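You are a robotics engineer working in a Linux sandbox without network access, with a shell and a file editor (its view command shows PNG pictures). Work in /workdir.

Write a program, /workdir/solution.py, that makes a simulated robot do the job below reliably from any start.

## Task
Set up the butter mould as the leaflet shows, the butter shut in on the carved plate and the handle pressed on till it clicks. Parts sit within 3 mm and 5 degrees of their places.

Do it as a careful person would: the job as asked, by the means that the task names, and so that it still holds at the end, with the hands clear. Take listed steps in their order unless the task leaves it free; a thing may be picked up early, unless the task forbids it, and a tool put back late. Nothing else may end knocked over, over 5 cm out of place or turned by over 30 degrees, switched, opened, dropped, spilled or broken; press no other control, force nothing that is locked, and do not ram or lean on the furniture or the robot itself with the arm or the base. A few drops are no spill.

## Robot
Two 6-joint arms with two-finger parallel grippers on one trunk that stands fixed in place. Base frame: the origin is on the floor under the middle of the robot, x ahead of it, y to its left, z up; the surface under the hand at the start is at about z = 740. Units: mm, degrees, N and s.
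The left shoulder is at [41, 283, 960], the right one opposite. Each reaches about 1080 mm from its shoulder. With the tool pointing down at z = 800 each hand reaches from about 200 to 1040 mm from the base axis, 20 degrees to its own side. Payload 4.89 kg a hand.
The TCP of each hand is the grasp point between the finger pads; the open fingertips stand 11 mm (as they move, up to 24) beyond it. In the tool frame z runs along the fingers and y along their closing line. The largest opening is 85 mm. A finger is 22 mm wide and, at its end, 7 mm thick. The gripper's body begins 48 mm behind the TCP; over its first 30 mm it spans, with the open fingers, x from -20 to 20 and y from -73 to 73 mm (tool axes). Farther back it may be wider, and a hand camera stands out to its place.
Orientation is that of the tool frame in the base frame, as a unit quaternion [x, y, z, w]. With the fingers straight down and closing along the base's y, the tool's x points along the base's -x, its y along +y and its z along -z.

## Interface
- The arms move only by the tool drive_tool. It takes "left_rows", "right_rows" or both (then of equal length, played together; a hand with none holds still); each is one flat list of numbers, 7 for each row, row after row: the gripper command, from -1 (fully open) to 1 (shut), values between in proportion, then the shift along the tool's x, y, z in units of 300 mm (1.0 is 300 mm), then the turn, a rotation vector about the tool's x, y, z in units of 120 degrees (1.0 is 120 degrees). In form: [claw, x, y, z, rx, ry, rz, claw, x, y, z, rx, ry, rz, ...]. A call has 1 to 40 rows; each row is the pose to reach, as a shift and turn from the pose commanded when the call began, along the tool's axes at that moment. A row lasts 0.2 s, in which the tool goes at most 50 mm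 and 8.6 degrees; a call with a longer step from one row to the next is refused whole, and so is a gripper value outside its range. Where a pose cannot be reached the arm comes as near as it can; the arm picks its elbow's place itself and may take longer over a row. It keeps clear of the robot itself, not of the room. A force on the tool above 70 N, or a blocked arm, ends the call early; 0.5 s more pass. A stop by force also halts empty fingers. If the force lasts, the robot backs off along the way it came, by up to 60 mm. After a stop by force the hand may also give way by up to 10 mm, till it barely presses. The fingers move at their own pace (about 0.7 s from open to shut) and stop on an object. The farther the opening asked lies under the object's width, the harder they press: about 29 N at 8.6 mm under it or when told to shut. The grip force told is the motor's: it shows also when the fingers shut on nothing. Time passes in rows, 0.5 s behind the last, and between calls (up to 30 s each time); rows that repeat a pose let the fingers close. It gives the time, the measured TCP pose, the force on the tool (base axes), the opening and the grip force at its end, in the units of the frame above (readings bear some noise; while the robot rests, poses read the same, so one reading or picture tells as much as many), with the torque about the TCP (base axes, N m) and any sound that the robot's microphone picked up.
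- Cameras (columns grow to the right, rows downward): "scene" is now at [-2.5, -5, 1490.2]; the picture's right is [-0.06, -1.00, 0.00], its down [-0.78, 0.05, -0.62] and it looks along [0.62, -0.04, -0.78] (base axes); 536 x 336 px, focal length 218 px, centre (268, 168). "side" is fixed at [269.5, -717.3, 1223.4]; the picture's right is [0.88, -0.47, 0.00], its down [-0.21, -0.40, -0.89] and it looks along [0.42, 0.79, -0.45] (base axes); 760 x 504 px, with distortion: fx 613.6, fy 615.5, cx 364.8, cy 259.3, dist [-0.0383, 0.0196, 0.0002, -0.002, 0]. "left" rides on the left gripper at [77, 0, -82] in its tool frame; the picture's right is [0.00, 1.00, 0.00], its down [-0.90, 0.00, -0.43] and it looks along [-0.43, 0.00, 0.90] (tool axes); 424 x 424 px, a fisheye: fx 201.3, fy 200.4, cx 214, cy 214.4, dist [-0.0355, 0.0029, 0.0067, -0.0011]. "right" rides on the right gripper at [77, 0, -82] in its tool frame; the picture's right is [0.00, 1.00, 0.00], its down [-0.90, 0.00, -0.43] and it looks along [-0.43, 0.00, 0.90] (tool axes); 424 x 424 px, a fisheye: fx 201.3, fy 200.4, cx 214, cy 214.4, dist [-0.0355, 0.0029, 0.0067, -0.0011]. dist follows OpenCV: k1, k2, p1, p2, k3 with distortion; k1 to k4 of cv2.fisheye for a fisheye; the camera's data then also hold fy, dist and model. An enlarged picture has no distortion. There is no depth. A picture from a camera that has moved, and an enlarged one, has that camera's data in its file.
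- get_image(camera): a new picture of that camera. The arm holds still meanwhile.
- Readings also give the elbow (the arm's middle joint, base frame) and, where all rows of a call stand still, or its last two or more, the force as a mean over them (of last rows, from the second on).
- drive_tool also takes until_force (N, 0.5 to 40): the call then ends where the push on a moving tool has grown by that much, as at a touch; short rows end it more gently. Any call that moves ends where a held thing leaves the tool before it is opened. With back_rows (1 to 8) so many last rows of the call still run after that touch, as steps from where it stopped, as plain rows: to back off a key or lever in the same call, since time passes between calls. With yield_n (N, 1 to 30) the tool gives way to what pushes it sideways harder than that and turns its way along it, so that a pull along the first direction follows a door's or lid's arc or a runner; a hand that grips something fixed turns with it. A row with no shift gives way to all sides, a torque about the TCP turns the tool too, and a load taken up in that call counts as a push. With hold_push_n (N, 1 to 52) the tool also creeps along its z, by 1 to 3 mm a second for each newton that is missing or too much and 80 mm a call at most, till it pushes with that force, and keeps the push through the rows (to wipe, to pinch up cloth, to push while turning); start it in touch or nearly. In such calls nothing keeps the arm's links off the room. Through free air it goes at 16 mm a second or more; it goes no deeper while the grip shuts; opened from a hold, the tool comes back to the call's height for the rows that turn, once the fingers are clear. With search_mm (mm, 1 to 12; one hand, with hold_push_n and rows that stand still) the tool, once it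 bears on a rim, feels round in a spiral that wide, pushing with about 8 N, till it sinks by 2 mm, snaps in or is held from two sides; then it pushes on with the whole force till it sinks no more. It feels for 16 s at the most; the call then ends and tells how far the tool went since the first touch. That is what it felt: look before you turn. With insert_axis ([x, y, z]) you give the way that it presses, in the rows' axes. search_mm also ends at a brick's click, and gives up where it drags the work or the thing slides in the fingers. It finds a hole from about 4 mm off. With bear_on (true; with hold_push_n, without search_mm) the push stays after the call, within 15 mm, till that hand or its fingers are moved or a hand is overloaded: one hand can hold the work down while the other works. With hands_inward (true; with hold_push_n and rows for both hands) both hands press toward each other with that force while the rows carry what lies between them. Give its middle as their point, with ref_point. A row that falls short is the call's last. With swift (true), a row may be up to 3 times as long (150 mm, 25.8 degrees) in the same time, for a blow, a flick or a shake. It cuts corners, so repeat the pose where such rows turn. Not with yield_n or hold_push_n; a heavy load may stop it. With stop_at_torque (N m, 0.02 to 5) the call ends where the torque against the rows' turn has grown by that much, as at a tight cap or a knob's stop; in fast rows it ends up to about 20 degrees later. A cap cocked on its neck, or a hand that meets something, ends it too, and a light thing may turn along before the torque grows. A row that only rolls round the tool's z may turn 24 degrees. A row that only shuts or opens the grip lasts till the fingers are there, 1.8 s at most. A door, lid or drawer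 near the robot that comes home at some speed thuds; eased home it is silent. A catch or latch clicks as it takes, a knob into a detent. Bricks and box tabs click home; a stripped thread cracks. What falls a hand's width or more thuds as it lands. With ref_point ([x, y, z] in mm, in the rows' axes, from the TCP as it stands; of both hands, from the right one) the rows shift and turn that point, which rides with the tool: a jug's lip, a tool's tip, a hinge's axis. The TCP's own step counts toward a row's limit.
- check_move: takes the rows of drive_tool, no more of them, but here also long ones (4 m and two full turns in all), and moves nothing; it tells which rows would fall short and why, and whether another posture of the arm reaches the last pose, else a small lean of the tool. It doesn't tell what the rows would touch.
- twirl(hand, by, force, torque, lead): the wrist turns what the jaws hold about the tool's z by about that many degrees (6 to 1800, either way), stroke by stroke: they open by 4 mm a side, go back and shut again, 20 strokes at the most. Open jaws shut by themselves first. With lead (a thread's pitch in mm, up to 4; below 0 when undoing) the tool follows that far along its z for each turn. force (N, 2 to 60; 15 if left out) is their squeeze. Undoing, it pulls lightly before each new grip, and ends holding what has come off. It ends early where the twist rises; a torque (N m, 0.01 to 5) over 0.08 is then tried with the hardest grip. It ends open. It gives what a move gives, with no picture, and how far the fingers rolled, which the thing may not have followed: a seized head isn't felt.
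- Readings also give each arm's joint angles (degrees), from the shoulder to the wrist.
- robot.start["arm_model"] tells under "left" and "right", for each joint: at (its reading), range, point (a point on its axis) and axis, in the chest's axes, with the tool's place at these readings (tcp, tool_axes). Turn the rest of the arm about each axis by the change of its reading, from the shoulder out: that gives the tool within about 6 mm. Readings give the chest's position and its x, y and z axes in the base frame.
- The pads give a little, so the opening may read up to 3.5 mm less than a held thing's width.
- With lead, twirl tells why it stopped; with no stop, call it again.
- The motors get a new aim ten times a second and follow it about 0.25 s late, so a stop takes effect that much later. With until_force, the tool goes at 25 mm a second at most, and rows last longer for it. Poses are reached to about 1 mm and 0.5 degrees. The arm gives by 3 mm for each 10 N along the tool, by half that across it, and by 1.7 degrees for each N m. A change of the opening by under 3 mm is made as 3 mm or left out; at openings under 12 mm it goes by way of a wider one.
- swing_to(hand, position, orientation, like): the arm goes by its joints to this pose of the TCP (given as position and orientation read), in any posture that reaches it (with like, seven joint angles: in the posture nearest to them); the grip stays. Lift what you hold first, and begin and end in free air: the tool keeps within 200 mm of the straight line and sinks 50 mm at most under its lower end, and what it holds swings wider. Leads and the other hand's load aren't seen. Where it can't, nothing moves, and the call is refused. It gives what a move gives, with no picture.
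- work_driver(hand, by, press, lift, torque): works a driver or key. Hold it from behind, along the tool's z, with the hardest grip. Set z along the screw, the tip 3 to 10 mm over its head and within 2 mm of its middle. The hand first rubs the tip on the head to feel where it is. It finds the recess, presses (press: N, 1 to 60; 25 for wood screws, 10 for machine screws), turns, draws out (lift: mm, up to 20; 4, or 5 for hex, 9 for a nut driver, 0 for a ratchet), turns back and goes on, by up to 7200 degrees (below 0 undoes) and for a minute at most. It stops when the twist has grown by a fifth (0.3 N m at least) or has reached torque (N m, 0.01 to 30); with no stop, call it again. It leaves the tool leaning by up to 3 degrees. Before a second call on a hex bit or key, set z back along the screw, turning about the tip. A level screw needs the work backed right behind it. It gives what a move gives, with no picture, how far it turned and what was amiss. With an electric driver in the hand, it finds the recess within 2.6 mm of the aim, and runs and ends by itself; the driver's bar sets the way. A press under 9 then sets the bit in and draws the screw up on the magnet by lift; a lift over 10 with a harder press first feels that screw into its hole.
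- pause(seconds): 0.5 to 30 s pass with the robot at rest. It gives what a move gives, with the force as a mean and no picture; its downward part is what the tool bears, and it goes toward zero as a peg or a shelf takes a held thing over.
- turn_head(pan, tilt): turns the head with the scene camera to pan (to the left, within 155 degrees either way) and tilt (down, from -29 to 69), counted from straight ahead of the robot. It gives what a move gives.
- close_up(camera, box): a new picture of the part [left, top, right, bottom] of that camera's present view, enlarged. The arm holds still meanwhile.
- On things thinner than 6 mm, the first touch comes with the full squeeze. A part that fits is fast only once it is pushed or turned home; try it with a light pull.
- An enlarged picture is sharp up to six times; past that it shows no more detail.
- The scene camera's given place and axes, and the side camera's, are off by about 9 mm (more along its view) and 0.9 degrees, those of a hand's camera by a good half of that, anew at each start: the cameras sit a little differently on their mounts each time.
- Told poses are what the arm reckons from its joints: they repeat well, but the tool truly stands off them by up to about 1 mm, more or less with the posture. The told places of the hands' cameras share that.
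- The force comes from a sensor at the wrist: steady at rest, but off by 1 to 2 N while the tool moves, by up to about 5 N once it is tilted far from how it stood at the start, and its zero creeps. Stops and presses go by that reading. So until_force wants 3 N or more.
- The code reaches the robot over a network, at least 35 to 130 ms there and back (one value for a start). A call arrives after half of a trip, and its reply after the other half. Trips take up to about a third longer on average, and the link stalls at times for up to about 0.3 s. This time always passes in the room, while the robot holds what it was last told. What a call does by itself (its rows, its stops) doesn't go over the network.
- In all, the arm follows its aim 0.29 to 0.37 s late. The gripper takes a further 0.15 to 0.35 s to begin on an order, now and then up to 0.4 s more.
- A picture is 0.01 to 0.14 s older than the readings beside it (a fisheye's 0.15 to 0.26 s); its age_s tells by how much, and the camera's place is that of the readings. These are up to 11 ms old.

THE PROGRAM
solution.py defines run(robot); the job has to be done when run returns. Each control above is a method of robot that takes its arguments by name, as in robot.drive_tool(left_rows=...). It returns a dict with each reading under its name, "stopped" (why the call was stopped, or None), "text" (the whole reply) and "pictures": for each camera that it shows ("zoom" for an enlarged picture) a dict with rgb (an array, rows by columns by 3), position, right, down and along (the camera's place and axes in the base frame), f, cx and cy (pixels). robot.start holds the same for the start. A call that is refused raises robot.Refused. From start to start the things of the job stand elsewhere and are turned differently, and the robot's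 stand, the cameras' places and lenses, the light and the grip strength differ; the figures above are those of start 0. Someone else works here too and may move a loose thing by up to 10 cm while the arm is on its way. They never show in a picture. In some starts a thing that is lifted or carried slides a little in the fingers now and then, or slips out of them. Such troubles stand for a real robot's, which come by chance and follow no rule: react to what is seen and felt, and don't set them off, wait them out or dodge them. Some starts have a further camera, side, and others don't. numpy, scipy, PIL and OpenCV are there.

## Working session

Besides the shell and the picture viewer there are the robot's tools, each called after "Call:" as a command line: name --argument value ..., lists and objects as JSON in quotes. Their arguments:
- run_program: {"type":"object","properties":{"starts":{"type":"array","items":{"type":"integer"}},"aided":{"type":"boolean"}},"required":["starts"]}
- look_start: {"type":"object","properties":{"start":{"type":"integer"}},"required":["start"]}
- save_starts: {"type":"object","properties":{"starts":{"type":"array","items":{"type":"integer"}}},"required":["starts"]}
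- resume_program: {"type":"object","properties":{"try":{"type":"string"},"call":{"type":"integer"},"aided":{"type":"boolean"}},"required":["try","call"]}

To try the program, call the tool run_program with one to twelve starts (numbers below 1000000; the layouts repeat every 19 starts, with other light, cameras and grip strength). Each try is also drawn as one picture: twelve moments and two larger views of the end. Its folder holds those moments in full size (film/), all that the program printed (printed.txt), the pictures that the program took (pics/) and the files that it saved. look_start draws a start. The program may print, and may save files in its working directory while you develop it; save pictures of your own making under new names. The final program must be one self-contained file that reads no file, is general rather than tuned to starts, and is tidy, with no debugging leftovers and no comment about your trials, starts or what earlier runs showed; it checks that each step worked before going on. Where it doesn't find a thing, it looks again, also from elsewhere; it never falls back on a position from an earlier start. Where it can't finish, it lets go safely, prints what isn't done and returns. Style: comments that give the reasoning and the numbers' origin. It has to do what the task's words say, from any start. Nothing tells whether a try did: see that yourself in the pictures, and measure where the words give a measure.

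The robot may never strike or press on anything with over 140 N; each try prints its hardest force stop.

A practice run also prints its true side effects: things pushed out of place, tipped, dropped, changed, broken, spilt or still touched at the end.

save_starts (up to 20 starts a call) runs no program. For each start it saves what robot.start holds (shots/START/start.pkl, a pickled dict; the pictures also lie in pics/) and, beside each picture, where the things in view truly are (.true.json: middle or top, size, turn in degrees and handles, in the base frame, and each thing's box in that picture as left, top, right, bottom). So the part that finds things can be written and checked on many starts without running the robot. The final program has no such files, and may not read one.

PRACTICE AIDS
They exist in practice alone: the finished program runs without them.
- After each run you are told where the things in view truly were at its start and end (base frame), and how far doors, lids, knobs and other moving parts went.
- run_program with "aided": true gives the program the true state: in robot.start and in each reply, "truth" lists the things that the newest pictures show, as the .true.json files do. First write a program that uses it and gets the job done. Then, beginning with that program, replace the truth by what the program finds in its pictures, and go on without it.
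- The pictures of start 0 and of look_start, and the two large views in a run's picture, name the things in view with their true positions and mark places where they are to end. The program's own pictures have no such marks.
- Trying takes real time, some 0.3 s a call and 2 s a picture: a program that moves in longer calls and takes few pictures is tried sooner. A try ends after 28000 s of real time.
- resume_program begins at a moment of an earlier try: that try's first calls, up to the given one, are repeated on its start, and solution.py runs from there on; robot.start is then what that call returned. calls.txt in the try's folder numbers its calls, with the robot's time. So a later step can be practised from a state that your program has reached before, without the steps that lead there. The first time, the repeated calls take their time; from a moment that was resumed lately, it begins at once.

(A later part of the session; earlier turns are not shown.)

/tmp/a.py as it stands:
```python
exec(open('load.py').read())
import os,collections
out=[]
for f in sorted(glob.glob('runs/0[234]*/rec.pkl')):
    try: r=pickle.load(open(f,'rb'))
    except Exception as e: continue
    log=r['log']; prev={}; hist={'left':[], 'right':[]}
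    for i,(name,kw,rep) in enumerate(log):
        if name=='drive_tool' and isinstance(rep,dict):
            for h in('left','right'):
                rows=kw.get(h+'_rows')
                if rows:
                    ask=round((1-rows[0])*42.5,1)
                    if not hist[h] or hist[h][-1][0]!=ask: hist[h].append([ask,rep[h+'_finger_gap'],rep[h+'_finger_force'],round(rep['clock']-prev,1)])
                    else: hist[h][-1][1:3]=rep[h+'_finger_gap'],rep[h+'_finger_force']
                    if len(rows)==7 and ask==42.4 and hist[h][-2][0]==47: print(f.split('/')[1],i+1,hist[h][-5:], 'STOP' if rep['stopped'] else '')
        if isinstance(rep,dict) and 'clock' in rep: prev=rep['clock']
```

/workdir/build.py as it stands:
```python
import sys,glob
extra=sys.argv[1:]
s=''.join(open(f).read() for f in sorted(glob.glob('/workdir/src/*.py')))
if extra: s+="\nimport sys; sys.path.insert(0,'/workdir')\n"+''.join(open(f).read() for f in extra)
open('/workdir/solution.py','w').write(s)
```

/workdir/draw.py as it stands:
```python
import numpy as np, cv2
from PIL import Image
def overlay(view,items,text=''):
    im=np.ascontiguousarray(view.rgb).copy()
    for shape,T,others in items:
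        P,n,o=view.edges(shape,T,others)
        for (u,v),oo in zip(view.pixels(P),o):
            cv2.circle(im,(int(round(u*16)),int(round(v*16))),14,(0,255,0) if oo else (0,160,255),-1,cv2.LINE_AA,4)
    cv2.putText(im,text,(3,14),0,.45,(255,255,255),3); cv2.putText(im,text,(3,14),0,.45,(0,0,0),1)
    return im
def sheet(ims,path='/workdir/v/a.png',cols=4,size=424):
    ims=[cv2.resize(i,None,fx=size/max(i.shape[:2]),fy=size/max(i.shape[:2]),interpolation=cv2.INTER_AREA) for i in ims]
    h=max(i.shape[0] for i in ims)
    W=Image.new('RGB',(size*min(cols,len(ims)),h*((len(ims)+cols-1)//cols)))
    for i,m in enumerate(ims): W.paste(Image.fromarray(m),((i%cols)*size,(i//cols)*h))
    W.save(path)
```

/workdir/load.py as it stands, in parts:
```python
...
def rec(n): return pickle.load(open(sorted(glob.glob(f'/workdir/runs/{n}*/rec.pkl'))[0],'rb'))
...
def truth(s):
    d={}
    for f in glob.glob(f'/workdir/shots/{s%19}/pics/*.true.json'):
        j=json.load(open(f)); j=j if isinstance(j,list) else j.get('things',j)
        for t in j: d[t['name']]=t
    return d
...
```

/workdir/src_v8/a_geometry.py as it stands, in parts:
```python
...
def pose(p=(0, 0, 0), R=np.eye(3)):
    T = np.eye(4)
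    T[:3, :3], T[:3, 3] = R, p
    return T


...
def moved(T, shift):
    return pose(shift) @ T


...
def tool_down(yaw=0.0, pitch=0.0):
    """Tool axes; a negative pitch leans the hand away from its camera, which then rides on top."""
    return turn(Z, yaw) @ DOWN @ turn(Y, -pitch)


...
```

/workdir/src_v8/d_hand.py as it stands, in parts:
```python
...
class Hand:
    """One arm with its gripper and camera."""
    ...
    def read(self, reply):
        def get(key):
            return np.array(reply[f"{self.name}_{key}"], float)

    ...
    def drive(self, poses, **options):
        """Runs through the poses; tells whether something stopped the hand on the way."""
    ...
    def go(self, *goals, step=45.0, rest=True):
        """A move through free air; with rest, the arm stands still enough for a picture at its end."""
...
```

```bash
cd /workdir && sed -i 's/prev={}; hist/prev=0; hist/' /tmp/a.py && python3 /tmp/a.py
```

```text
024_start0 205 [[83.2, 83.2, 0.1, 1.6], [85.0, 83.2, 0.0, 5.0], [69.0, 69.2, 0.0, 6.5], [47.0, 47.1, 0.1, 1.6], [42.4, 43.5, 3.5, 1.4]] 
025_start1 205 [[83.2, 83.2, 0.1, 1.4], [85.0, 83.2, 0.1, 2.9], [69.0, 69.2, 0.0, 3.8], [47.0, 47.2, 0.0, 1.5], [42.4, 43.6, 3.0, 1.4]] 
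025_start2 187 [[60.5, 60.5, 0.1, 2.4], [85.0, 85.1, 0.0, 3.1], [55.0, 55.2, 0.1, 3.7], [47.0, 47.3, 0.0, 1.1], [42.4, 43.7, 3.6, 1.2]] 
027_start1 188 [[85.0, 85.2, 0.0, 2.4], [69.0, 69.2, 0.0, 3.5], [47.0, 47.2, 0.1, 1.5], [42.4, 43.6, 3.3, 1.1]] 
027_start24 221 [[58.0, 58.0, 0.0, 1.5], [53.4, 53.9, 0.0, 1.2], [50.2, 49.9, 0.5, 1.5], [47.0, 47.7, 1.3, 1.5], [42.4, 44.0, 5.2, 1.3]] 
027_start24 250 [[58.0, 58.3, 0.1, 1.3], [53.4, 53.3, 0.0, 1.2], [50.2, 50.5, 0.3, 1.5], [47.0, 48.0, 0.6, 1.5], [42.4, 44.3, 5.5, 1.3]] 
027_start24 279 [[58.0, 58.0, 0.0, 1.3], [53.4, 53.9, 0.0, 1.2], [50.2, 49.9, 0.3, 1.5], [47.0, 47.7, 1.7, 1.5], [42.4, 44.3, 6.0, 1.3]] 
027_start24 338 [[58.0, 58.3, 0.2, 1.3], [53.4, 53.3, 0.0, 1.2], [50.2, 50.5, 0.0, 1.5], [47.0, 46.5, 2.0, 1.5], [42.4, 44.3, 4.5, 1.2]] 
027_start27 188 [[60.5, 60.5, 0.1, 2.4], [85.0, 85.0, 0.1, 3.3], [69.0, 69.3, 0.1, 3.9], [47.0, 47.2, 0.0, 1.6], [42.4, 43.0, 3.2, 1.1]] 
027_start33 187 [[60.3, 60.3, 0.1, 2.2], [85.0, 85.3, 0.0, 4.9], [69.0, 69.2, 0.0, 3.9], [47.0, 47.3, 0.1, 1.4], [42.4, 43.7, 3.5, 1.3]] 
027_start33 208 [[56.4, 56.4, 0.1, 1.4], [85.0, 85.3, 0.1, 5.2], [69.0, 69.2, 0.1, 3.1], [47.0, 47.3, 0.0, 1.4], [42.4, 43.7, 3.2, 1.3]] 
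027_start37 209 [[24.0, 23.6, 0.1, 2.3], [85.0, 84.8, 0.0, 2.8], [69.0, 68.8, 0.0, 3.3], [47.0, 46.8, 0.2, 1.3], [42.4, 42.4, 6.6, 1.1]] 
027_start6 279 [[60.3, 60.3, 0.1, 2.1], [85.0, 85.3, 0.1, 3.0], [69.0, 69.2, 0.1, 5.2], [47.0, 47.3, 0.0, 1.3], [42.4, 43.7, 3.4, 1.2]] 
029_start22 188 [[60.4, 60.4, 0.1, 2.0], [85.0, 85.2, 0.0, 3.0], [69.0, 69.2, 0.0, 6.0], [47.0, 47.2, 0.1, 1.2], [42.4, 43.6, 2.9, 1.1]] 
029_start23 270 [[83.0, 83.1, 0.0, 1.5], [85.0, 83.1, 0.0, 3.0], [69.0, 69.0, 0.2, 5.8], [47.0, 47.2, 0.0, 1.4], [42.4, 43.7, 3.7, 1.3]] 
029_start24 241 [[59.9, 60.5, 0.1, 1.2], [85.0, 85.2, 0.1, 2.9], [69.0, 69.1, 0.0, 3.5], [47.0, 47.1, 0.1, 1.3], [42.4, 43.7, 3.1, 1.1]] 
029_start28 185 [[85.0, 85.1, 0.0, 2.6], [69.0, 69.1, 0.1, 3.9], [47.0, 47.4, 0.1, 1.5], [42.4, 43.2, 3.8, 1.4]] 
029_start32 187 [[60.4, 60.4, 0.0, 2.7], [85.0, 85.1, 0.1, 3.2], [69.0, 69.2, 0.0, 3.3], [47.0, 47.1, 0.1, 1.4], [42.4, 43.5, 2.6, 1.1]] 
029_start33 187 [[60.3, 60.3, 0.1, 2.4], [85.0, 85.3, 0.0, 5.0], [69.0, 69.2, 0.1, 4.2], [47.0, 47.3, 0.0, 1.4], [42.4, 43.7, 3.4, 1.5]] 
031_start45 191 [[60.5, 60.3, 0.1, 2.3], [85.0, 85.2, 0.0, 3.1], [69.0, 69.3, 0.0, 7.6], [47.0, 47.1, 0.0, 1.3], [42.4, 43.5, 2.7, 1.3]] 
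031_start48 190 [[60.5, 61.2, 0.1, 2.5], [85.0, 85.2, 0.1, 5.1], [69.0, 69.2, 0.1, 6.9], [47.0, 47.2, 0.0, 1.4], [42.4, 43.2, 3.7, 1.3]] 
031_start49 189 [[60.5, 61.1, 0.2, 2.4], [85.0, 85.1, 0.0, 3.0], [69.0, 69.3, 0.2, 5.7], [47.0, 47.2, 0.1, 1.5], [42.4, 43.2, 3.7, 1.3]] 
031_start50 189 [[60.5, 61.2, 0.1, 2.6], [85.0, 85.2, 0.0, 5.0], [69.0, 69.2, 0.1, 5.7], [47.0, 47.2, 0.0, 1.6], [42.4, 43.2, 3.9, 1.1]] 
031_start53 190 [[60.4, 60.5, 0.0, 2.3], [85.0, 85.0, 0.1, 4.9], [69.0, 69.0, 0.2, 6.1], [47.0, 47.2, 0.1, 1.5], [42.4, 43.7, 3.1, 1.1]] 
031_start53 213 [[56.5, 56.6, 0.1, 1.4], [85.0, 85.0, 0.1, 5.0], [69.0, 69.0, 0.1, 5.3], [47.0, 47.2, 0.0, 1.4], [42.4, 43.7, 3.1, 1.3]] 
031_start53 235 [[56.5, 56.6, 0.0, 1.3], [85.0, 85.0, 0.1, 4.9], [69.0, 69.0, 0.1, 4.0], [47.0, 47.2, 0.0, 1.4], [42.4, 43.7, 3.5, 1.1]] 
031_start55 190 [[60.4, 60.5, 0.1, 2.6], [85.0, 85.1, 0.1, 3.1], [69.0, 69.3, 0.1, 5.5], [47.0, 47.3, 0.1, 1.5], [42.4, 43.6, 3.1, 1.1]] 
032_start54 233 [[24.0, 23.6, 0.0, 1.9], [85.0, 85.2, 0.1, 2.7], [69.0, 69.2, 0.0, 6.2], [47.0, 47.2, 0.1, 1.3], [42.4, 43.2, 4.0, 1.1]] 
032_start56 188 [[23.9, 23.7, 0.0, 2.3], [85.0, 85.1, 0.1, 2.8], [69.0, 69.1, 0.1, 4.6], [47.0, 47.2, 0.1, 1.3], [42.4, 43.2, 3.4, 1.2]] 
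032_start59 189 [[60.4, 60.4, 0.1, 2.3], [85.0, 85.2, 0.0, 3.1], [55.0, 55.3, 0.0, 4.6], [47.0, 47.3, 0.1, 1.3], [42.4, 43.5, 3.8, 1.2]] 
032_start68 256 [[60.3, 60.5, 0.1, 2.3], [85.0, 85.2, 0.1, 3.2], [69.0, 69.1, 0.1, 5.3], [47.0, 47.3, 0.0, 1.3], [42.4, 43.7, 3.2, 1.1]] 
033_start22 75 [[60.4, 60.4, 0.1, 2.3], [85.0, 85.2, 0.2, 3.1], [69.0, 69.2, 0.1, 5.8], [47.0, 47.2, 0.0, 1.2], [42.4, 43.6, 3.9, 1.1]] 
033_start22 107 [[0.0, 0.0, 28.3, 4.1], [85.0, 85.2, 0.1, 3.6], [69.0, 69.2, 0.1, 2.6], [47.0, 47.2, 0.0, 1.2], [42.4, 43.6, 3.1, 1.5]] 
033_start22 142 [[0.0, 0.0, 28.5, 4.0], [85.0, 85.2, 0.0, 3.6], [69.0, 69.2, 0.1, 5.3], [47.0, 47.2, 0.0, 1.3], [42.4, 43.6, 3.4, 1.0]] 
033_start22 174 [[0.0, 0.0, 18.5, 8.3], [85.0, 85.2, 0.0, 3.7], [69.0, 69.2, 0.1, 2.6], [47.0, 47.2, 0.2, 1.2], [42.4, 43.2, 3.1, 1.2]] 
033_start22 206 [[0.0, 0.0, 20.8, 4.1], [85.0, 85.2, 0.1, 3.6], [69.0, 69.2, 0.0, 2.6], [47.0, 47.2, 0.0, 1.2], [42.4, 43.6, 3.1, 1.1]] 
033_start22 230 [[60.4, 60.4, 0.0, 1.3], [85.0, 85.2, 0.1, 4.7], [69.0, 69.2, 0.0, 5.9], [47.0, 47.2, 0.1, 1.3], [42.4, 43.2, 3.6, 1.0]] 
033_start23 98 [[60.4, 60.5, 0.1, 2.4], [85.0, 85.0, 0.1, 3.7], [69.0, 69.0, 0.0, 6.8], [47.0, 47.2, 0.2, 1.4], [42.4, 43.7, 3.1, 1.3]] 
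033_start23 134 [[84.6, 85.0, 0.1, 1.5], [85.0, 85.0, 0.0, 3.0], [69.0, 69.0, 0.0, 12.8], [47.0, 47.2, 0.0, 1.6], [42.4, 44.1, 4.2, 1.3]] 
033_start23 167 [[0.0, 0.0, 22.2, 4.3], [85.0, 85.0, 0.0, 3.8], [69.0, 69.0, 0.1, 3.0], [47.0, 47.2, 0.1, 1.6], [42.4, 43.7, 4.1, 1.1]] 
033_start23 201 [[0.0, 0.0, 19.5, 12.1], [85.0, 85.0, 0.0, 3.8], [69.0, 69.0, 0.0, 14.6], [47.0, 47.2, 0.1, 1.4], [42.4, 43.7, 3.3, 1.3]] 
033_start23 233 [[0.0, 0.0, 21.9, 12.0], [85.0, 85.0, 0.1, 3.8], [69.0, 69.0, 0.0, 16.6], [47.0, 47.2, 0.0, 1.3], [42.4, 44.1, 4.3, 1.4]] 
033_start23 256 [[60.4, 60.5, 0.0, 1.2], [85.0, 85.0, 0.0, 2.2], [69.0, 69.0, 0.1, 16.3], [47.0, 47.2, 0.1, 1.4], [42.4, 43.7, 3.2, 1.4]] 
033_start56 76 [[85.0, 85.1, 0.0, 2.1], [69.0, 69.1, 0.1, 4.1], [47.0, 47.2, 0.1, 1.3], [42.4, 43.2, 3.9, 1.4]] 
033_start56 109 [[0.0, 0.0, 36.1, 10.2], [85.0, 85.1, 0.0, 3.8], [69.0, 69.1, 0.0, 3.2], [47.0, 47.2, 0.2, 1.6], [42.4, 43.2, 3.8, 1.1]] 
033_start56 143 [[0.0, 0.0, 36.1, 4.1], [85.0, 84.8, 0.1, 3.8], [69.0, 68.8, 0.1, 2.8], [47.0, 46.7, 0.1, 1.7], [42.4, 38.4, 23.6, 1.1]] 
033_start59 75 [[60.4, 60.4, 0.1, 2.6], [85.0, 85.2, 0.0, 3.2], [69.0, 69.2, 0.1, 4.7], [47.0, 47.3, 0.0, 1.3], [42.4, 43.5, 3.4, 1.1]] 
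033_start59 108 [[0.0, 0.0, 21.5, 4.2], [85.0, 85.2, 0.1, 3.7], [69.0, 69.2, 0.0, 2.8], [47.0, 47.3, 0.1, 1.5], [42.4, 43.5, 3.4, 1.2]] 
033_start59 144 [[85.0, 85.2, 0.0, 2.4], [69.0, 69.2, 0.1, 6.4], [47.0, 47.3, 0.1, 1.4], [42.4, 43.5, 3.5, 1.1]] 
033_start59 177 [[0.0, 0.0, 16.4, 4.3], [85.0, 85.2, 0.0, 3.7], [69.0, 69.2, 0.0, 5.4], [47.0, 47.3, 0.1, 1.3], [42.4, 43.5, 3.0, 1.4]] 
033_start59 208 [[0.0, 0.0, 22.2, 7.0], [85.0, 85.2, 0.0, 3.8], [69.0, 69.2, 0.0, 2.9], [47.0, 47.3, 0.0, 1.3], [42.4, 43.2, 3.8, 1.4]] 
033_start59 231 [[60.4, 60.4, 0.0, 1.3], [85.0, 85.2, 0.0, 4.8], [69.0, 69.2, 0.2, 2.8], [47.0, 47.3, 0.1, 1.3], [42.4, 43.5, 2.5, 1.1]] 
034_start24 243 [[66.1, 66.0, 0.0, 1.3], [85.0, 84.9, 0.0, 3.8], [69.0, 68.8, 0.0, 4.7], [47.0, 46.8, 0.0, 1.3], [42.4, 52.4, 1.2, 2.1]] STOP
034_start24 244 [[66.1, 66.0, 0.0, 1.3], [85.0, 84.9, 0.0, 3.8], [69.0, 68.8, 0.0, 4.7], [47.0, 46.8, 0.0, 1.3], [42.4, 43.7, 2.4, 2.1]] 
034_start51 188 [[60.2, 60.5, 0.1, 2.3], [85.0, 85.3, 0.0, 3.1], [69.0, 69.4, 0.1, 5.3], [47.0, 47.3, 0.1, 1.3], [42.4, 43.5, 2.8, 1.3]] 
034_start56 188 [[23.9, 23.7, 0.0, 2.6], [85.0, 85.1, 0.1, 2.9], [69.0, 69.1, 0.1, 5.4], [47.0, 47.2, 0.0, 1.3], [42.4, 43.2, 3.9, 1.1]] 
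034_start59 189 [[60.4, 60.4, 0.1, 2.8], [85.0, 85.2, 0.1, 3.2], [55.0, 55.3, 0.1, 5.5], [47.0, 47.3, 0.1, 1.3], [42.4, 43.5, 3.1, 1.2]] 
034_start6 237 [[60.3, 60.3, 0.0, 2.4], [85.0, 85.3, 0.1, 3.1], [69.0, 69.2, 0.0, 5.4], [47.0, 47.3, 0.1, 1.3], [42.4, 43.7, 2.6, 1.0]] 
034_start62 215 [[66.0, 65.6, 0.0, 1.3], [85.0, 85.2, 0.0, 3.9], [69.0, 69.2, 0.0, 4.7], [47.0, 47.2, 0.1, 1.2], [42.4, 43.2, 3.4, 1.1]] 
037_start80 211 [[85.0, 85.1, 0.0, 3.1], [69.0, 69.1, 0.0, 8.8], [47.0, 47.4, 0.0, 1.4], [42.4, 43.5, 3.0, 1.3]] 
037_start80 215 [[85.0, 85.1, 0.0, 3.1], [69.0, 69.1, 0.0, 8.8], [47.0, 47.4, 0.0, 1.4], [42.4, 41.9, 0.1, 1.3]] 
037_start80 237 [[55.9, 56.3, 0.1, 1.5], [85.0, 85.1, 0.0, 2.1], [69.0, 69.1, 0.1, 7.9], [47.0, 47.4, 0.1, 1.3], [42.4, 43.5, 2.8, 1.2]] 
037_start82 212 [[60.4, 60.4, 0.1, 2.5], [85.0, 85.2, 0.1, 3.2], [69.0, 69.2, 0.1, 7.3], [47.0, 47.3, 0.0, 1.4], [42.4, 43.2, 3.2, 1.3]] 
037_start82 216 [[60.4, 60.4, 0.1, 2.5], [85.0, 85.2, 0.1, 3.2], [69.0, 69.2, 0.1, 7.3], [47.0, 47.3, 0.0, 1.4], [42.4, 42.0, 0.0, 1.3]] 
037_start82 258 [[46.5, 46.4, 0.1, 1.3], [85.0, 85.2, 0.0, 6.2], [69.0, 69.2, 0.1, 5.9], [47.0, 47.3, 0.1, 1.4], [42.4, 43.2, 3.4, 1.3]] 
037_start83 216 [[60.4, 60.4, 0.0, 2.2], [85.0, 85.2, 0.0, 3.0], [69.0, 69.1, 0.0, 9.2], [47.0, 47.2, 0.0, 1.4], [42.4, 43.6, 2.5, 1.2]] 
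037_start83 220 [[60.4, 60.4, 0.0, 2.2], [85.0, 85.2, 0.0, 3.0], [69.0, 69.1, 0.0, 9.2], [47.0, 47.2, 0.0, 1.4], [42.4, 42.4, 0.0, 1.2]] 
037_start84 214 [[60.3, 60.3, 0.0, 2.3], [85.0, 85.3, 0.0, 3.1], [69.0, 69.2, 0.1, 4.8], [47.0, 47.2, 0.0, 1.3], [42.4, 43.5, 3.2, 1.1]] 
037_start84 218 [[60.3, 60.3, 0.0, 2.3], [85.0, 85.3, 0.0, 3.1], [69.0, 69.2, 0.1, 4.8], [47.0, 47.2, 0.0, 1.3], [42.4, 42.4, 0.0, 1.1]] 
037_start84 240 [[56.4, 56.4, 0.0, 1.3], [85.0, 85.3, 0.1, 4.7], [69.0, 69.2, 0.1, 5.0], [47.0, 47.2, 0.1, 1.3], [42.4, 43.5, 3.1, 1.3]] 
037_start85 211 [[85.0, 85.3, 0.1, 2.4], [69.0, 69.3, 0.1, 6.6], [47.0, 47.2, 0.1, 1.4], [42.4, 43.7, 2.9, 1.2]] 
037_start85 215 [[85.0, 85.3, 0.1, 2.4], [69.0, 69.3, 0.1, 6.6], [47.0, 47.2, 0.1, 1.4], [42.4, 42.4, 0.1, 1.2]] 
037_start85 236 [[56.4, 56.5, 0.1, 1.4], [85.0, 85.3, 0.0, 4.6], [69.0, 69.3, 0.0, 5.5], [47.0, 47.2, 0.1, 1.4], [42.4, 43.7, 3.2, 1.4]] 
037_start87 212 [[60.4, 60.5, 0.0, 2.3], [85.0, 85.2, 0.1, 3.1], [69.0, 69.2, 0.0, 7.8], [47.0, 47.2, 0.1, 1.5], [42.4, 43.6, 3.1, 1.0]] 
037_start87 216 [[60.4, 60.5, 0.0, 2.3], [85.0, 85.2, 0.1, 3.1], [69.0, 69.2, 0.0, 7.8], [47.0, 47.2, 0.1, 1.5], [42.4, 42.4, 0.0, 1.0]] 
037_start87 257 [[46.8, 47.6, 0.1, 1.3], [85.0, 85.2, 0.0, 6.2], [69.0, 69.2, 0.1, 4.4], [47.0, 47.2, 0.1, 1.3], [42.4, 43.6, 3.5, 1.0]] 
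038_start81 217 [[65.1, 65.2, 0.1, 1.3], [85.0, 85.3, 0.1, 3.9], [69.0, 69.1, 0.1, 5.3], [47.0, 47.2, 0.1, 1.6], [42.4, 43.2, 3.7, 1.3]] 
038_start83 191 [[60.4, 60.4, 0.2, 2.5], [85.0, 85.2, 0.1, 3.1], [69.0, 69.1, 0.1, 9.3], [47.0, 47.2, 0.1, 1.3], [42.4, 43.6, 2.4, 1.1]] 
038_start84 190 [[60.3, 60.3, 0.1, 2.8], [85.0, 85.3, 0.0, 3.2], [69.0, 69.2, 0.1, 6.0], [47.0, 47.2, 0.1, 1.3], [42.4, 43.5, 3.1, 1.3]] 
038_start89 188 [[60.5, 61.1, 0.0, 2.8], [85.0, 85.2, 0.1, 3.2], [69.0, 69.1, 0.0, 6.8], [47.0, 47.1, 0.0, 1.4], [42.4, 43.1, 4.2, 1.3]] 
038_start90 212 [[60.2, 60.3, 0.1, 2.7], [85.0, 85.1, 0.1, 5.0], [69.0, 69.2, 0.1, 6.9], [47.0, 47.4, 0.1, 1.4], [42.4, 43.7, 2.9, 1.2]] 
038_start94 188 [[24.0, 23.5, 0.1, 2.8], [85.0, 85.3, 0.1, 2.8], [69.0, 69.1, 0.1, 7.3], [47.0, 47.2, 0.0, 1.4], [42.4, 43.2, 3.7, 1.4]] 
039_start100 305 [[65.4, 65.5, 0.1, 1.4], [85.0, 85.0, 0.0, 4.0], [69.0, 69.3, 0.0, 5.3], [47.0, 47.2, 0.0, 1.5], [42.4, 43.8, 2.6, 1.1]] 
039_start100 328 [[56.3, 56.3, 0.1, 1.4], [85.0, 85.0, 0.0, 3.8], [69.0, 69.3, 0.1, 5.1], [47.0, 47.2, 0.1, 1.3], [42.4, 43.8, 2.4, 1.4]] 
039_start103 190 [[60.4, 60.5, 0.1, 2.6], [85.0, 85.3, 0.0, 3.2], [69.0, 69.1, 0.1, 5.1], [47.0, 47.2, 0.1, 1.5], [42.4, 43.2, 3.8, 1.3]] 
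039_start109 188 [[60.4, 60.5, 0.1, 2.7], [85.0, 85.1, 0.0, 5.0], [69.0, 69.1, 0.0, 4.5], [47.0, 47.4, 0.1, 1.5], [42.4, 43.5, 3.3, 1.3]] 
039_start113 211 [[24.0, 24.0, 0.1, 2.3], [85.0, 85.2, 0.0, 2.7], [69.0, 69.2, 0.1, 6.9], [47.0, 47.2, 0.0, 1.2], [42.4, 43.6, 2.7, 1.5]] 
039_start97 189 [[60.2, 60.5, 0.1, 2.7], [85.0, 85.3, 0.2, 3.2], [55.0, 55.1, 0.0, 6.1], [47.0, 47.3, 0.0, 1.3], [42.4, 43.5, 3.6, 1.4]] 
039_start98 217 [[60.3, 60.3, 0.1, 2.6], [85.0, 85.3, 0.1, 3.1], [69.0, 69.2, 0.1, 7.6], [47.0, 47.2, 0.0, 1.4], [42.4, 43.3, 3.9, 1.1]] 
040_start0 190 [[60.4, 60.4, 0.1, 2.8], [85.0, 85.1, 0.0, 5.0], [69.0, 69.2, 0.2, 6.3], [47.0, 47.1, 0.0, 1.6], [42.4, 43.5, 3.2, 1.2]] 
040_start50 212 [[60.5, 60.5, 0.1, 2.7], [85.0, 85.2, 0.0, 5.0], [69.0, 69.2, 0.0, 6.5], [47.0, 47.2, 0.0, 1.4], [42.4, 43.2, 3.1, 1.1]] 
040_start50 234 [[56.5, 56.5, 0.1, 1.4], [85.0, 85.2, 0.0, 4.0], [69.0, 69.2, 0.0, 5.4], [47.0, 47.2, 0.0, 1.4], [42.4, 43.2, 4.0, 1.5]] 
040_start53 251 [[60.4, 60.5, 0.2, 3.1], [85.0, 85.0, 0.1, 5.0], [69.0, 69.0, 0.1, 7.8], [47.0, 47.2, 0.2, 1.5], [42.4, 43.7, 3.1, 1.2]] 
040_start53 276 [[56.5, 56.6, 0.1, 1.6], [85.0, 85.0, 0.1, 5.0], [69.0, 69.0, 0.0, 6.0], [47.0, 47.2, 0.2, 1.6], [42.4, 43.7, 3.2, 1.1]] 
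040_start53 301 [[56.5, 56.6, 0.0, 1.3], [85.0, 85.0, 0.1, 5.0], [69.0, 69.0, 0.2, 8.0], [47.0, 47.2, 0.1, 1.5], [42.4, 43.7, 3.6, 1.5]] 
040_start68 196 [[60.3, 60.5, 0.0, 2.8], [85.0, 85.2, 0.1, 3.1], [69.0, 69.1, 0.1, 7.6], [47.0, 47.3, 0.0, 1.5], [42.4, 43.7, 2.8, 1.3]] 
041_start104 194 [[85.0, 85.1, 0.1, 2.7], [69.0, 69.2, 0.1, 7.9], [47.0, 47.1, 0.0, 1.2], [42.4, 43.5, 2.9, 1.1]] 
041_start106 210 [[60.5, 60.5, 0.1, 2.3], [85.0, 85.1, 0.0, 3.2], [69.0, 69.2, 0.0, 8.5], [47.0, 47.3, 0.1, 1.6], [42.4, 43.7, 2.9, 1.2]] 
041_start108 189 [[60.4, 60.4, 0.0, 2.7], [85.0, 85.2, 0.1, 3.2], [69.0, 69.2, 0.0, 6.0], [47.0, 47.2, 0.0, 1.5], [42.4, 43.6, 3.2, 1.4]] 
041_start116 210 [[60.4, 60.5, 0.0, 3.0], [85.0, 85.0, 0.1, 3.1], [55.0, 55.4, 0.1, 7.5], [47.0, 47.2, 0.1, 1.4], [42.4, 43.7, 2.3, 1.2]] 
041_start97 214 [[69.1, 69.4, 0.0, 1.7], [85.0, 85.3, 0.1, 4.0], [69.0, 69.4, 0.1, 5.9], [47.0, 47.3, 0.0, 1.4], [42.4, 43.5, 2.9, 1.4]] 
041_start99 187 [[85.0, 85.2, 0.1, 2.6], [69.0, 69.2, 0.1, 9.0], [47.0, 47.2, 0.0, 1.3], [42.4, 43.2, 4.2, 1.1]] 
042_start102 191 [[60.4, 60.5, 0.0, 2.3], [85.0, 85.1, 0.0, 3.1], [69.0, 69.1, 0.1, 8.6], [47.0, 47.2, 0.0, 1.3], [42.4, 43.5, 3.6, 1.0]] 
042_start107 233 [[60.4, 60.5, 0.1, 1.3], [85.0, 85.1, 0.0, 3.7], [69.0, 69.3, 0.0, 7.7], [47.0, 47.3, 0.1, 1.5], [42.4, 43.6, 3.3, 1.3]] 
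042_start107 299 [[57.6, 57.2, 0.1, 1.2], [85.0, 85.1, 0.1, 3.7], [69.0, 69.3, 0.1, 5.4], [47.0, 47.3, 0.0, 1.5], [42.4, 43.6, 3.4, 1.3]] 
042_start107 365 [[57.6, 58.3, 0.0, 1.3], [85.0, 85.1, 0.0, 3.0], [69.0, 69.3, 0.1, 5.9], [47.0, 47.3, 0.0, 1.5], [42.4, 43.6, 2.9, 1.1]] 
042_start107 431 [[57.6, 58.3, 0.1, 1.3], [85.0, 85.1, 0.0, 3.7], [69.0, 69.3, 0.1, 4.8], [47.0, 47.3, 0.1, 1.3], [42.4, 43.6, 3.6, 1.3]] 
042_start107 497 [[57.6, 57.2, 0.0, 1.3], [85.0, 85.1, 0.0, 2.9], [69.0, 69.3, 0.0, 6.0], [47.0, 47.3, 0.0, 1.3], [42.4, 43.6, 2.9, 1.1]] 
042_start107 529 [[0.0, 0.0, 25.0, 3.6], [85.0, 85.1, 0.2, 3.8], [69.0, 69.3, 0.0, 5.4], [47.0, 47.3, 0.0, 1.3], [42.4, 43.1, 3.7, 1.1]] 
042_start95 667 [[24.1, 24.2, 0.1, 2.7], [85.0, 84.6, 0.0, 2.7], [69.0, 68.6, 0.1, 5.6], [47.0, 46.8, 0.1, 1.5], [42.4, 52.3, 0.0, 1.8]] STOP
042_start95 668 [[24.1, 24.2, 0.1, 2.7], [85.0, 84.6, 0.0, 2.7], [69.0, 68.6, 0.1, 5.6], [47.0, 46.8, 0.1, 1.5], [42.4, 42.5, 0.0, 1.8]] 
042_start95 684 [[56.5, 56.6, 0.0, 1.3], [85.0, 85.0, 0.1, 4.7], [69.0, 69.0, 0.0, 14.9], [47.0, 47.2, 0.0, 1.5], [42.4, 42.5, 0.3, 1.1]] 
042_start95 698 [[56.5, 56.6, 0.0, 1.3], [85.0, 85.0, 0.1, 2.1], [69.0, 69.0, 0.0, 17.7], [47.0, 47.2, 0.1, 1.3], [42.4, 42.5, 0.4, 1.1]] 
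```

```bash
cd /workdir && cat > /tmp/a.py <<'E'
exec(open('load.py').read())
import os,collections
H={}
for f in sorted(glob.glob('runs/0[234]*/rec.pkl')):
    try: r=pickle.load(open(f,'rb'))
    except Exception as e: continue
    log=r['log']; prev=0; hist={'left':[], 'right':[]}
    for i,(name,kw,rep) in enumerate(log):
        if name=='drive_tool' and isinstance(rep,dict):
            for h in('left','right'):
                rows=kw.get(h+'_rows')
                if rows:
                    ask=round((1-rows[0])*42.5,1)
                    hist[h].append((i+1,len(rows)//7,ask,rep[h+'_finger_gap'],rep[h+'_finger_force'],round(rep['clock']-prev,1),bool(rep['stopped'])))
        if isinstance(rep,dict) and 'clock' in rep: prev=rep['clock']
    H[f.split('/')[1]]=hist
pickle.dump(H,open('/tmp/H.pkl','wb'))
E
python3 /tmp/a.py; cat > /tmp/b.py <<'E'
import pickle
H=pickle.load(open('/tmp/H.pkl','rb'))
n=0;tot=0
for run,hist in H.items():
    for h,L in hist.items():
        seq=[]
        for c in L:
            if not seq or seq[-1][0][2]!=c[2]: seq.append([c])
            else: seq[-1].append(c)
        for k,s in enumerate(seq):
            if s[0][2]==85 and k>1:
                tot+=1
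                if 84<s[-1][3]<84.95:
                    n+=1
                    if n<45: print(run,h,s[0][0],' | '.join('%g>%s(%.0f)'%(q[0][2],'/'.join(dict.fromkeys('%g'%c[3] for c in q)),q[-1][4]) for q in seq[max(0,k-3):k+6]))
print(n,tot)
E
python3 /tmp/b.py
```

```text
023_start0 left 235 85>85.1(0) | 34>34(0) | 48>48.1(0) | 85>84.7(0) | 34>34(0) | 0>0(22) | 14>14.1(0) | 85>85.1(0) | 34>34.4(0)
023_start0 left 261 34>34.4(0) | 0>0(23) | 14>14.1(0) | 85>84.7(0) | 34>34.4(0) | 0>0(24) | 14>14.1(0) | 85>85.1(0) | 34>34(0)
023_start0 left 281 85>85.1(0) | 34>34(0) | 48>48.1(0) | 85>84.7(0) | 34>33.6(0) | 0>0(23) | 14>14.1(0) | 85>85.1(0) | 34>34.4(0)
024_start0 left 170 34>34.4(0) | 0>10.1(29) | 24.1>23.9(0) | 85>84.7(0)
025_start6 left 101 34>34.1(0) | 0>0(23) | 14>14(0) | 85>84.8(0) | 34>34.1(0) | 0>0(24) | 14>14(0) | 85>84.8(0) | 20>20.3(0)
025_start6 left 112 34>34.1(0) | 0>0(24) | 14>14(0) | 85>84.8(0) | 20>20.3(0) | 34.3>34.3(0) | 85>85.3(0) | 34>34.3(0)
026_start15 left 50 34>33.6(0) | 0>10.1/39.5(0) | 40>39.5(0) | 85>84.7(0) | 34>33.6(0) | 0>10.1/40.1(0) | 40>40.1(0) | 85>84.7(0) | 34>33.6(0)
026_start15 left 73 34>33.6(0) | 0>10.1/40.1(0) | 40>40.1(0) | 85>84.7(0) | 34>33.6(0) | 0>10.1/39.5(0) | 40>39.5(0) | 85>84.7(0) | 34>33.6(0)
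026_start15 left 96 34>33.6(0) | 0>10.1/39.5(0) | 40>39.5(0) | 85>84.7(0) | 34>33.6(0) | 0>10.1(42) | 40>40.1(0) | 85>85.1(0)
026_start3 left 75 34>33.5(0) | 0>10/40(0) | 40>40(0) | 85>84.8(0) | 34>34.1(0) | 0>10/40(0) | 40>40(0) | 85>85.2(0) | 34>34.5(0)
027_start24 left 142 34>34.4(0) | 0>9.9(23) | 23.9>23.9(0) | 85>84.9(0) | 34>34.1(0) | 0>9.9(23) | 23.9>23.9(0) | 85>85.2(0)
027_start27 left 114 34>33.9(0) | 0>10.1(36) | 24.1>24.1(0) | 85>84.7(0) | 34>34.3(0) | 0>10.1(37) | 24.1>23.4(0) | 85>85(0) | 34>33.9(0)
027_start27 right 282 51.1>50.8(0) | 85>85(0) | 0>0(26) | 85>84.7(0)
027_start33 left 169 34>34.1(0) | 0>9.9(29) | 23.9>23.9(0) | 85>84.8(0)
027_start37 left 192 34>33.6(0) | 0>10(43) | 24>23.6(0) | 85>84.8(0) | 69>68.8(0) | 47>46.8(0) | 42.4>42.4(7) | 56.4>56.4(0) | 85>85.2(0)
027_start37 left 309 38.8>38.8(0) | 85>85.2(0) | 0>0(34) | 85>84.8(0)
027_start6 left 207 34>34.3(0) | 0>9.9(30) | 23.9>23.9(0) | 85>84.8(0) | 34>34.3(0) | 0>9.9(30) | 23.9>23.9(0) | 85>85.3(0) | 34>34.3(0)
027_start6 left 261 34>34.3(0) | 0>9.9(30) | 23.9>23.9(0) | 85>84.8(0)
027_start6 right 355 62>62.4(0) | 0>37.2(29) | 51.2>50.7(0) | 85>84.8(0) | 0>0(23) | 85>85.3(0)
029_start22 right 257 62>62.4(0) | 0>37.6(34) | 51.6>52(0) | 85>84.8(0) | 0>0(26) | 85>85.2(0)
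029_start23 left 202 34>34.3(0) | 0>10.1(27) | 24.1>24.2(0) | 85>84.6(0) | 34>33.5(0) | 0>10.1(26) | 24.1>24.2(0) | 85>85(0) | 70>70.6(0)
029_start24 left 313 62>62(0) | 0>37.2(23) | 51.2>50.8(0) | 85>84.9(0) | 0>0(19) | 85>84.9(0)
029_start24 left 322 51.2>50.8(0) | 85>84.9(0) | 0>0(19) | 85>84.9(0)
029_start28 left 86 34>33.9(0) | 0>9.9(35) | 23.9>24(0) | 85>84.8(0) | 34>34.6(0) | 0>9.9(36) | 23.9>24(0) | 85>85.1(0) | 34>33.6(0)
029_start28 left 167 34>33.9(0) | 0>9.9(35) | 23.9>23.7/24(0) | 85>84.8(0)
029_start28 right 263 51.1>51.5(0) | 85>85.1(0) | 0>0(27) | 85>84.8(0)
029_start32 right 265 62>62.3(0) | 0>37.2(22) | 51.2>50.7(0) | 85>84.7(0) | 0>0(16) | 85>85.1(0)
029_start33 right 272 62>62.4/61.9(0) | 0>37.7/37.2(29) | 51.2>50.7(0) | 85>84.8(0) | 0>0(24) | 85>85.3(0)
031_start45 left 87 34>33.6(0) | 0>9.9(23) | 23.9>24.3(0) | 85>84.9(0) | 34>34.5(0) | 0>9.9(23) | 23.9>24(0) | 85>84.9(0) | 34>34.5(0)
031_start45 left 114 34>34.5(0) | 0>9.9(23) | 23.9>24(0) | 85>84.9(0) | 34>34.5(0) | 0>9.9(23) | 23.9>24(0) | 85>85.2(0) | 34>34.5(0)
031_start48 left 88 34>34(0) | 0>10(44) | 24>24(0) | 85>84.8(0) | 34>34(0) | 0>10(44) | 24>24(0) | 85>85.2(0) | 34>34(0)
031_start48 left 142 34>34(0) | 0>10(45) | 24>23.5(0) | 85>84.8(0) | 34>34.5(0) | 0>10(45) | 24>23.5(0) | 85>85.2(0)
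031_start48 right 270 51.2>51.5(0) | 85>85.2(0) | 0>0(36) | 85>84.8(0)
031_start49 left 115 34>34.3(0) | 0>9.9(39) | 23.9>24.1(0) | 85>84.8(0) | 34>34.3(0) | 0>9.9(39) | 23.9>23.8(0) | 85>85.1(0) | 34>34(0)
031_start50 left 271 51.5>52(0) | 85>85.2(0) | 0>0(31) | 85>84.8(0)
031_start55 left 170 34>33.7(0) | 0>9.9(26) | 23.9>24(0) | 85>84.7(0) | 62>62(0) | 0>37.6(27) | 51.6>51.9(0) | 85>85.1(0) | 0>0(18)
032_start51 left 78 34>34.3(0) | 0>9.9/0(22) | 14>13.9(0) | 85>84.7/85.3(0)
032_start56 left 142 34>34.4(0) | 0>9.9(44) | 23.9>23.7(0) | 85>84.8(0) | 34>33.6(0) | 0>9.9(45) | 23.9>23.7(0) | 85>85.1(0) | 69>69.1(0)
032_start56 left 255 50>49.9(0) | 0>24.8(45) | 38.8>38.7(0) | 85>84.8(0) | 0>0(29) | 85>85.1(0)
032_start59 left 285 62>62.4(0) | 0>37.6(29) | 51.6>52(0) | 85>84.8(0) | 0>0(23) | 85>85.2(0)
032_start62 left 115 34>33.6(0) | 0>10(39) | 24>24(0) | 85>84.8(0) | 34>34.4(0) | 0>10(40) | 24>23.6(0) | 85>85.2(0) | 34>34(0)
032_start68 left 182 34>33.6(0) | 0>10.1(32) | 24.1>24(0) | 85>84.7(0) | 34>34.3(0) | 0>10.1(32) | 24.1>24(0) | 85>85.2(0) | 34>33.6(0)
032_start68 right 327 62>62.4(0) | 0>37.2(31) | 51.2>50.9(0) | 85>84.7(0) | 0>0(26) | 85>85.2(0)
033_start56 left 132 60.1>60(0) | 85>85.1(0) | 0>0(36) | 85>84.8(0) | 69>68.8(0) | 47>46.7(0) | 42.4>38.4(24)
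143 1013
```

```bash
cd /workdir && cat harness.py; python3 - <<'E'
exec(open('load.py').read())
for s in (0,3,6,7,12,15,16):
    t=truth(s); print(s,t['cold butter pat'])
E
```

```text
"""dev only: records every call"""
import pickle, time, traceback, numpy as np
class Rec:
    def __init__(s,robot):
        s.r=robot; s.start=robot.start; s.Refused=robot.Refused; s.log=[]; s.marks=[]; s.truth={}; s.clock=0
        s.note(robot.start)
    def note(s,r):
        for t in r.get('truth') or []: s.truth.setdefault(t['name'],[]).append(t)
    def __getattr__(s,name):
        f=getattr(s.r,name)
        def call(**kw):
            r=f(**kw); s.log.append((name,kw,r)); s.note(r); s.clock=r.get('clock',s.clock)
            if name in('drive_tool','pause'):
                extra=[l for l in r['text'].split('\n') if not l.startswith(('left','right','clock','chest','head'))]
                extra=[l.split('; the commanded')[0] for l in extra if 'changed by as much as was asked' not in l]
                if extra: print('   [%d] %s'%(len(s.log),' | '.join(extra)[:200]),file=open('log.txt','a'))
            return r
        return call
    def save(s):
        pickle.dump(dict(start=s.start,log=s.log,marks=s.marks),open('rec.pkl','wb'))
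0 {'name': 'cold butter pat', 'centre': [447.0, -267.0, 757.0], 'size': [89.0, 45.0, 34.0], 'yaw': -90.0, 'tilt': 0, 'foot_top_z': [740.0, 774.0], 'box': [18, 101, 56, 136]}
3 {'name': 'cold butter pat', 'centre': [638.0, -160.0, 757.0], 'size': [89.0, 45.0, 34.0], 'yaw': 104.0, 'tilt': 0, 'foot_top_z': [740.0, 774.0], 'box': [50, 154, 91, 190]}
6 {'name': 'cold butter pat', 'centre': [715.0, -135.0, 769.0], 'size': [89.0, 45.0, 34.0], 'yaw': -90.0, 'tilt': 0, 'foot_top_z': [752.0, 786.0], 'box': [40, 186, 72, 209]}
7 {'name': 'cold butter pat', 'centre': [492.0, -209.0, 757.0], 'size': [89.0, 45.0, 34.0], 'yaw': 94.0, 'tilt': 0, 'foot_top_z': [740.0, 774.0], 'box': [31, 163, 63, 189]}
12 {'name': 'cold butter pat', 'centre': [731.0, -138.0, 769.0], 'size': [89.0, 45.0, 34.0], 'yaw': 12.0, 'tilt': 0, 'foot_top_z': [752.0, 786.0], 'box': [40, 206, 66, 241]}
15 {'name': 'cold butter pat', 'centre': [617.0, -297.0, 769.0], 'size': [89.0, 45.0, 34.0], 'yaw': 52.0, 'tilt': 0, 'foot_top_z': [752.0, 786.0], 'box': [39, 186, 67, 220]}
16 {'name': 'cold butter pat', 'centre': [856.0, -217.0, 769.0], 'size': [89.0, 45.0, 34.0], 'yaw': -34.0, 'tilt': 0, 'foot_top_z': [752.0, 786.0], 'box': [63, 236, 87, 270]}
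```

```bash
cd /workdir
cat > exp12.py <<'E'
def job(robot):
    rng=np.random.default_rng(int(abs(robot.start['right_position'][0]*10)))
    h=Hand(robot,'right'); out=open('grips.txt','w')
    def where():
        t=robot.truth['cold butter pat'][-1]; return pose(np.array(t['centre'])+(0,0,23.7),tool_down((t['yaw']+90)%180-90))
    def raw(ask,tag=''):
        g0=h.gap; c=robot.clock; h.asked=ask; s=h.drive([h.aim])
        print(tag,'%.2f %.2f %.1f %.1f %.1f %d'%(g0,ask,h.gap,h.squeeze,robot.clock-c,s),file=out,flush=True); return s
    h.go(moved(where(),90*Z))
    for k in range(8):
        for a in (rng.choice([10,24,0]),85,69,47,42.4): raw(a,'air')
    raw(69,'air')
    robot.get_image(camera='right'); h.go(moved(where(),60*Z)); robot.get_image(camera='right')
    h.go(where(),step=15)
    w=45
    for k in range(90):
        if w<24: break
        raw(w+rng.uniform(8,20),'open')
        raw(w+rng.uniform(1,6),'pre')
        if raw(w-2.6,'GRIP w=%.1f'%w): raw(w-2.6,'again')
        if h.squeeze>6:
            raw(w+10,'open'); a=w
            while True:
                a-=1.5; raw(a+5,'open'); raw(a,'probe')
                if h.squeeze>1.2 or a<20: break
            w=h.gap+h.squeeze/2.3
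        elif h.squeeze<1.5: w-=1.2
    raw(70); h.go(moved(h.aim,90*Z))
E
python3 build.py devrun.py exp12.py
```

```text
(no output)
```

Call:
run_program --starts '[0,6,7,3]' --aided true

```text
start 0: the program ran to its end; ended at 453 s after 318 calls; force stops 0; side effects: none; picture: runs/043_start0/film.png
truly, at the start (base frame, mm): carved plate middle [576.0, -236.0, 761.0], turned -107.0 degrees; long mould side middle [545.0, 150.0, 786.0], turned -90.0 degrees; short mould end middle [670.0, 150.0, 780.0], turned -90.0 degrees; long mould side middle [605.0, 150.0, 786.0], turned -90.0 degrees; short mould end middle [730.0, 150.0, 780.0], turned -90.0 degrees; cold butter pat middle [447.0, -267.0, 757.0], turned -90.0 degrees; mould presser middle [728.0, -9.0, 771.0], turned -129.0 degrees; presser handle middle [693.0, -252.0, 773.0], turned -82.0 degrees; grooved marble slab middle [585.0, -50.0, 765.0], turned -90.0 degrees; butter board middle [635.0, -50.0, 752.0], turned -90.0 degrees
truly, at the end (base frame, mm): carved plate middle [576.0, -236.0, 761.0], turned -107.0 degrees; long mould side middle [545.0, 150.0, 786.0], turned -90.0 degrees; short mould end middle [670.0, 150.0, 780.0], turned -90.0 degrees; long mould side middle [605.0, 150.0, 786.0], turned -90.0 degrees; short mould end middle [730.0, 150.0, 780.0], turned -90.0 degrees; cold butter pat middle [447.0, -267.0, 757.0], turned -90.0 degrees; mould presser middle [728.0, -9.0, 771.0], turned -129.0 degrees; presser handle middle [693.0, -252.0, 773.0], turned -82.0 degrees; grooved marble slab middle [585.0, -50.0, 765.0], turned -90.0 degrees; butter board middle [635.0, -50.0, 752.0], turned -90.0 degrees

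start 6: the program ran to its end; ended at 137 s after 102 calls; force stops 0; side effects: none; picture: runs/043_start6/film.png
truly, at the start (base frame, mm): carved plate middle [607.0, -226.0, 761.0], turned -52.0 degrees; long mould side middle [645.0, 250.0, 786.0], turned -90.0 degrees; short mould end middle [770.0, 250.0, 780.0], turned -90.0 degrees; long mould side middle [705.0, 250.0, 786.0], turned -90.0 degrees; short mould end middle [830.0, 250.0, 780.0], turned -90.0 degrees; cold butter pat middle [715.0, -135.0, 769.0], turned -90.0 degrees; mould presser middle [833.0, -40.0, 771.0], turned -98.0 degrees; presser handle middle [829.0, 50.0, 773.0], turned 12.0 degrees; grooved marble slab middle [685.0, 50.0, 765.0], turned -90.0 degrees; butter board middle [735.0, 50.0, 752.0], turned -90.0 degrees
truly, at the end (base frame, mm): carved plate middle [607.0, -226.0, 761.0], turned -52.0 degrees; long mould side middle [645.0, 250.0, 786.0], turned -90.0 degrees; short mould end middle [770.0, 250.0, 780.0], turned -90.0 degrees; long mould side middle [705.0, 250.0, 786.0], turned -90.0 degrees; short mould end middle [830.0, 250.0, 780.0], turned -90.0 degrees; cold butter pat middle [645.0, -138.0, 769.0], turned -91.0 degrees; mould presser middle [833.0, -40.0, 771.0], turned -98.0 degrees; presser handle middle [829.0, 50.0, 773.0], turned 12.0 degrees; grooved marble slab middle [685.0, 50.0, 765.0], turned -90.0 degrees; butter board middle [735.0, 50.0, 752.0], turned -90.0 degrees; chocolate chimney middle [658.0, -158.0, 552.0], turned -90.0 degrees; peppermint stick middle [660.0, -235.0, 567.0], turned -90.0 degrees; pointed tree half middle [590.0, -218.0, 579.0], turned -90.0 degrees; gingerbread roof panel middle [747.0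, -198.0, 544.0], turned 0.0 degrees; gingerbread roof panel middle [857.0, -198.0, 544.0], turned 0.0 degrees; pastry board middle [730.0, 50.0, 534.0], turned -90.0 degrees

start 7: the program ran to its end; ended at 416 s after 323 calls; force stops 0; side effects: mould butter broken; picture: runs/043_start7/film.png
truly, at the start (base frame, mm): carved plate middle [749.0, -22.0, 761.0], turned 99.0 degrees; long mould side middle [595.0, 150.0, 786.0], turned -90.0 degrees; short mould end middle [720.0, 150.0, 780.0], turned -90.0 degrees; long mould side middle [655.0, 150.0, 786.0], turned -90.0 degrees; short mould end middle [780.0, 150.0, 780.0], turned -90.0 degrees; cold butter pat middle [492.0, -209.0, 757.0], turned 94.0 degrees; mould presser middle [560.0, -327.0, 771.0], turned 50.0 degrees; presser handle middle [665.0, -235.0, 773.0], turned -34.0 degrees; grooved marble slab middle [635.0, -50.0, 765.0], turned -90.0 degrees; butter board middle [685.0, -50.0, 752.0], turned -90.0 degrees; butter mould leaflet middle [1019.0, -126.0, 873.0], turned -92.0 degrees; linen top drawer middle [834.0, -665.0, 754.0], slid to 0.0 (shut 0.0, open 230.0)
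truly, at the end (base frame, mm): carved plate middle [749.0, -22.0, 761.0], turned 99.0 degrees; long mould side middle [595.0, 150.0, 786.0], turned -90.0 degrees; short mould end middle [720.0, 150.0, 780.0], turned -90.0 degrees; long mould side middle [655.0, 150.0, 786.0], turned -90.0 degrees; short mould end middle [780.0, 150.0, 780.0], turned -90.0 degrees; cold butter pat middle [491.0, -209.0, 757.0], turned 94.0 degrees; mould presser middle [560.0, -327.0, 771.0], turned 50.0 degrees; presser handle middle [665.0, -235.0, 773.0], turned -34.0 degrees; grooved marble slab middle [635.0, -50.0, 765.0], turned -90.0 degrees; butter board middle [685.0, -50.0, 752.0], turned -90.0 degrees; pastry board middle [680.0, -50.0, 534.0], turned -90.0 degrees
truly, parts that move: linen top drawer slides from 0 (shut) to 230 (open) mm: 0 at the start, 0 to 0 on the way, 0 at the end

start 3: the program ran to its end; ended at 455 s after 318 calls; force stops 0; side effects: none; picture: runs/043_start3/film.png
truly, at the start (base frame, mm): carved plate middle [761.0, -299.0, 761.0], turned -34.0 degrees; long mould side middle [745.0, 150.0, 786.0], turned -90.0 degrees; short mould end middle [870.0, 150.0, 780.0], turned -90.0 degrees; long mould side middle [805.0, 150.0, 786.0], turned -90.0 degrees; short mould end middle [930.0, 150.0, 780.0], turned -90.0 degrees; cold butter pat middle [638.0, -160.0, 757.0], turned 104.0 degrees; mould presser middle [947.0, -268.0, 771.0], turned 120.0 degrees; presser handle middle [963.0, -173.0, 773.0], turned 47.0 degrees; grooved marble slab middle [785.0, -50.0, 765.0], turned -90.0 degrees; butter board middle [835.0, -50.0, 752.0], turned -90.0 degrees
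truly, at the end (base frame, mm): carved plate middle [761.0, -299.0, 761.0], turned -34.0 degrees; long mould side middle [745.0, 150.0, 786.0], turned -90.0 degrees; short mould end middle [870.0, 150.0, 780.0], turned -90.0 degrees; long mould side middle [805.0, 150.0, 786.0], turned -90.0 degrees; short mould end middle [930.0, 150.0, 780.0], turned -90.0 degrees; cold butter pat middle [630.0, -88.0, 757.0], turned 104.0 degrees; mould presser middle [947.0, -268.0, 771.0], turned 120.0 degrees; presser handle middle [963.0, -173.0, 773.0], turned 47.0 degrees; grooved marble slab middle [785.0, -50.0, 765.0], turned -90.0 degrees; butter board middle [835.0, -50.0, 752.0], turned -90.0 degrees; pastry board middle [830.0, -50.0, 534.0], turned -90.0 degrees; gingerbread figure middle [720.0, 153.0, 567.0], turned -90.0 degrees; gingerbread wall middle [780.0, 195.0, 564.0], turned -90.0 degrees
```

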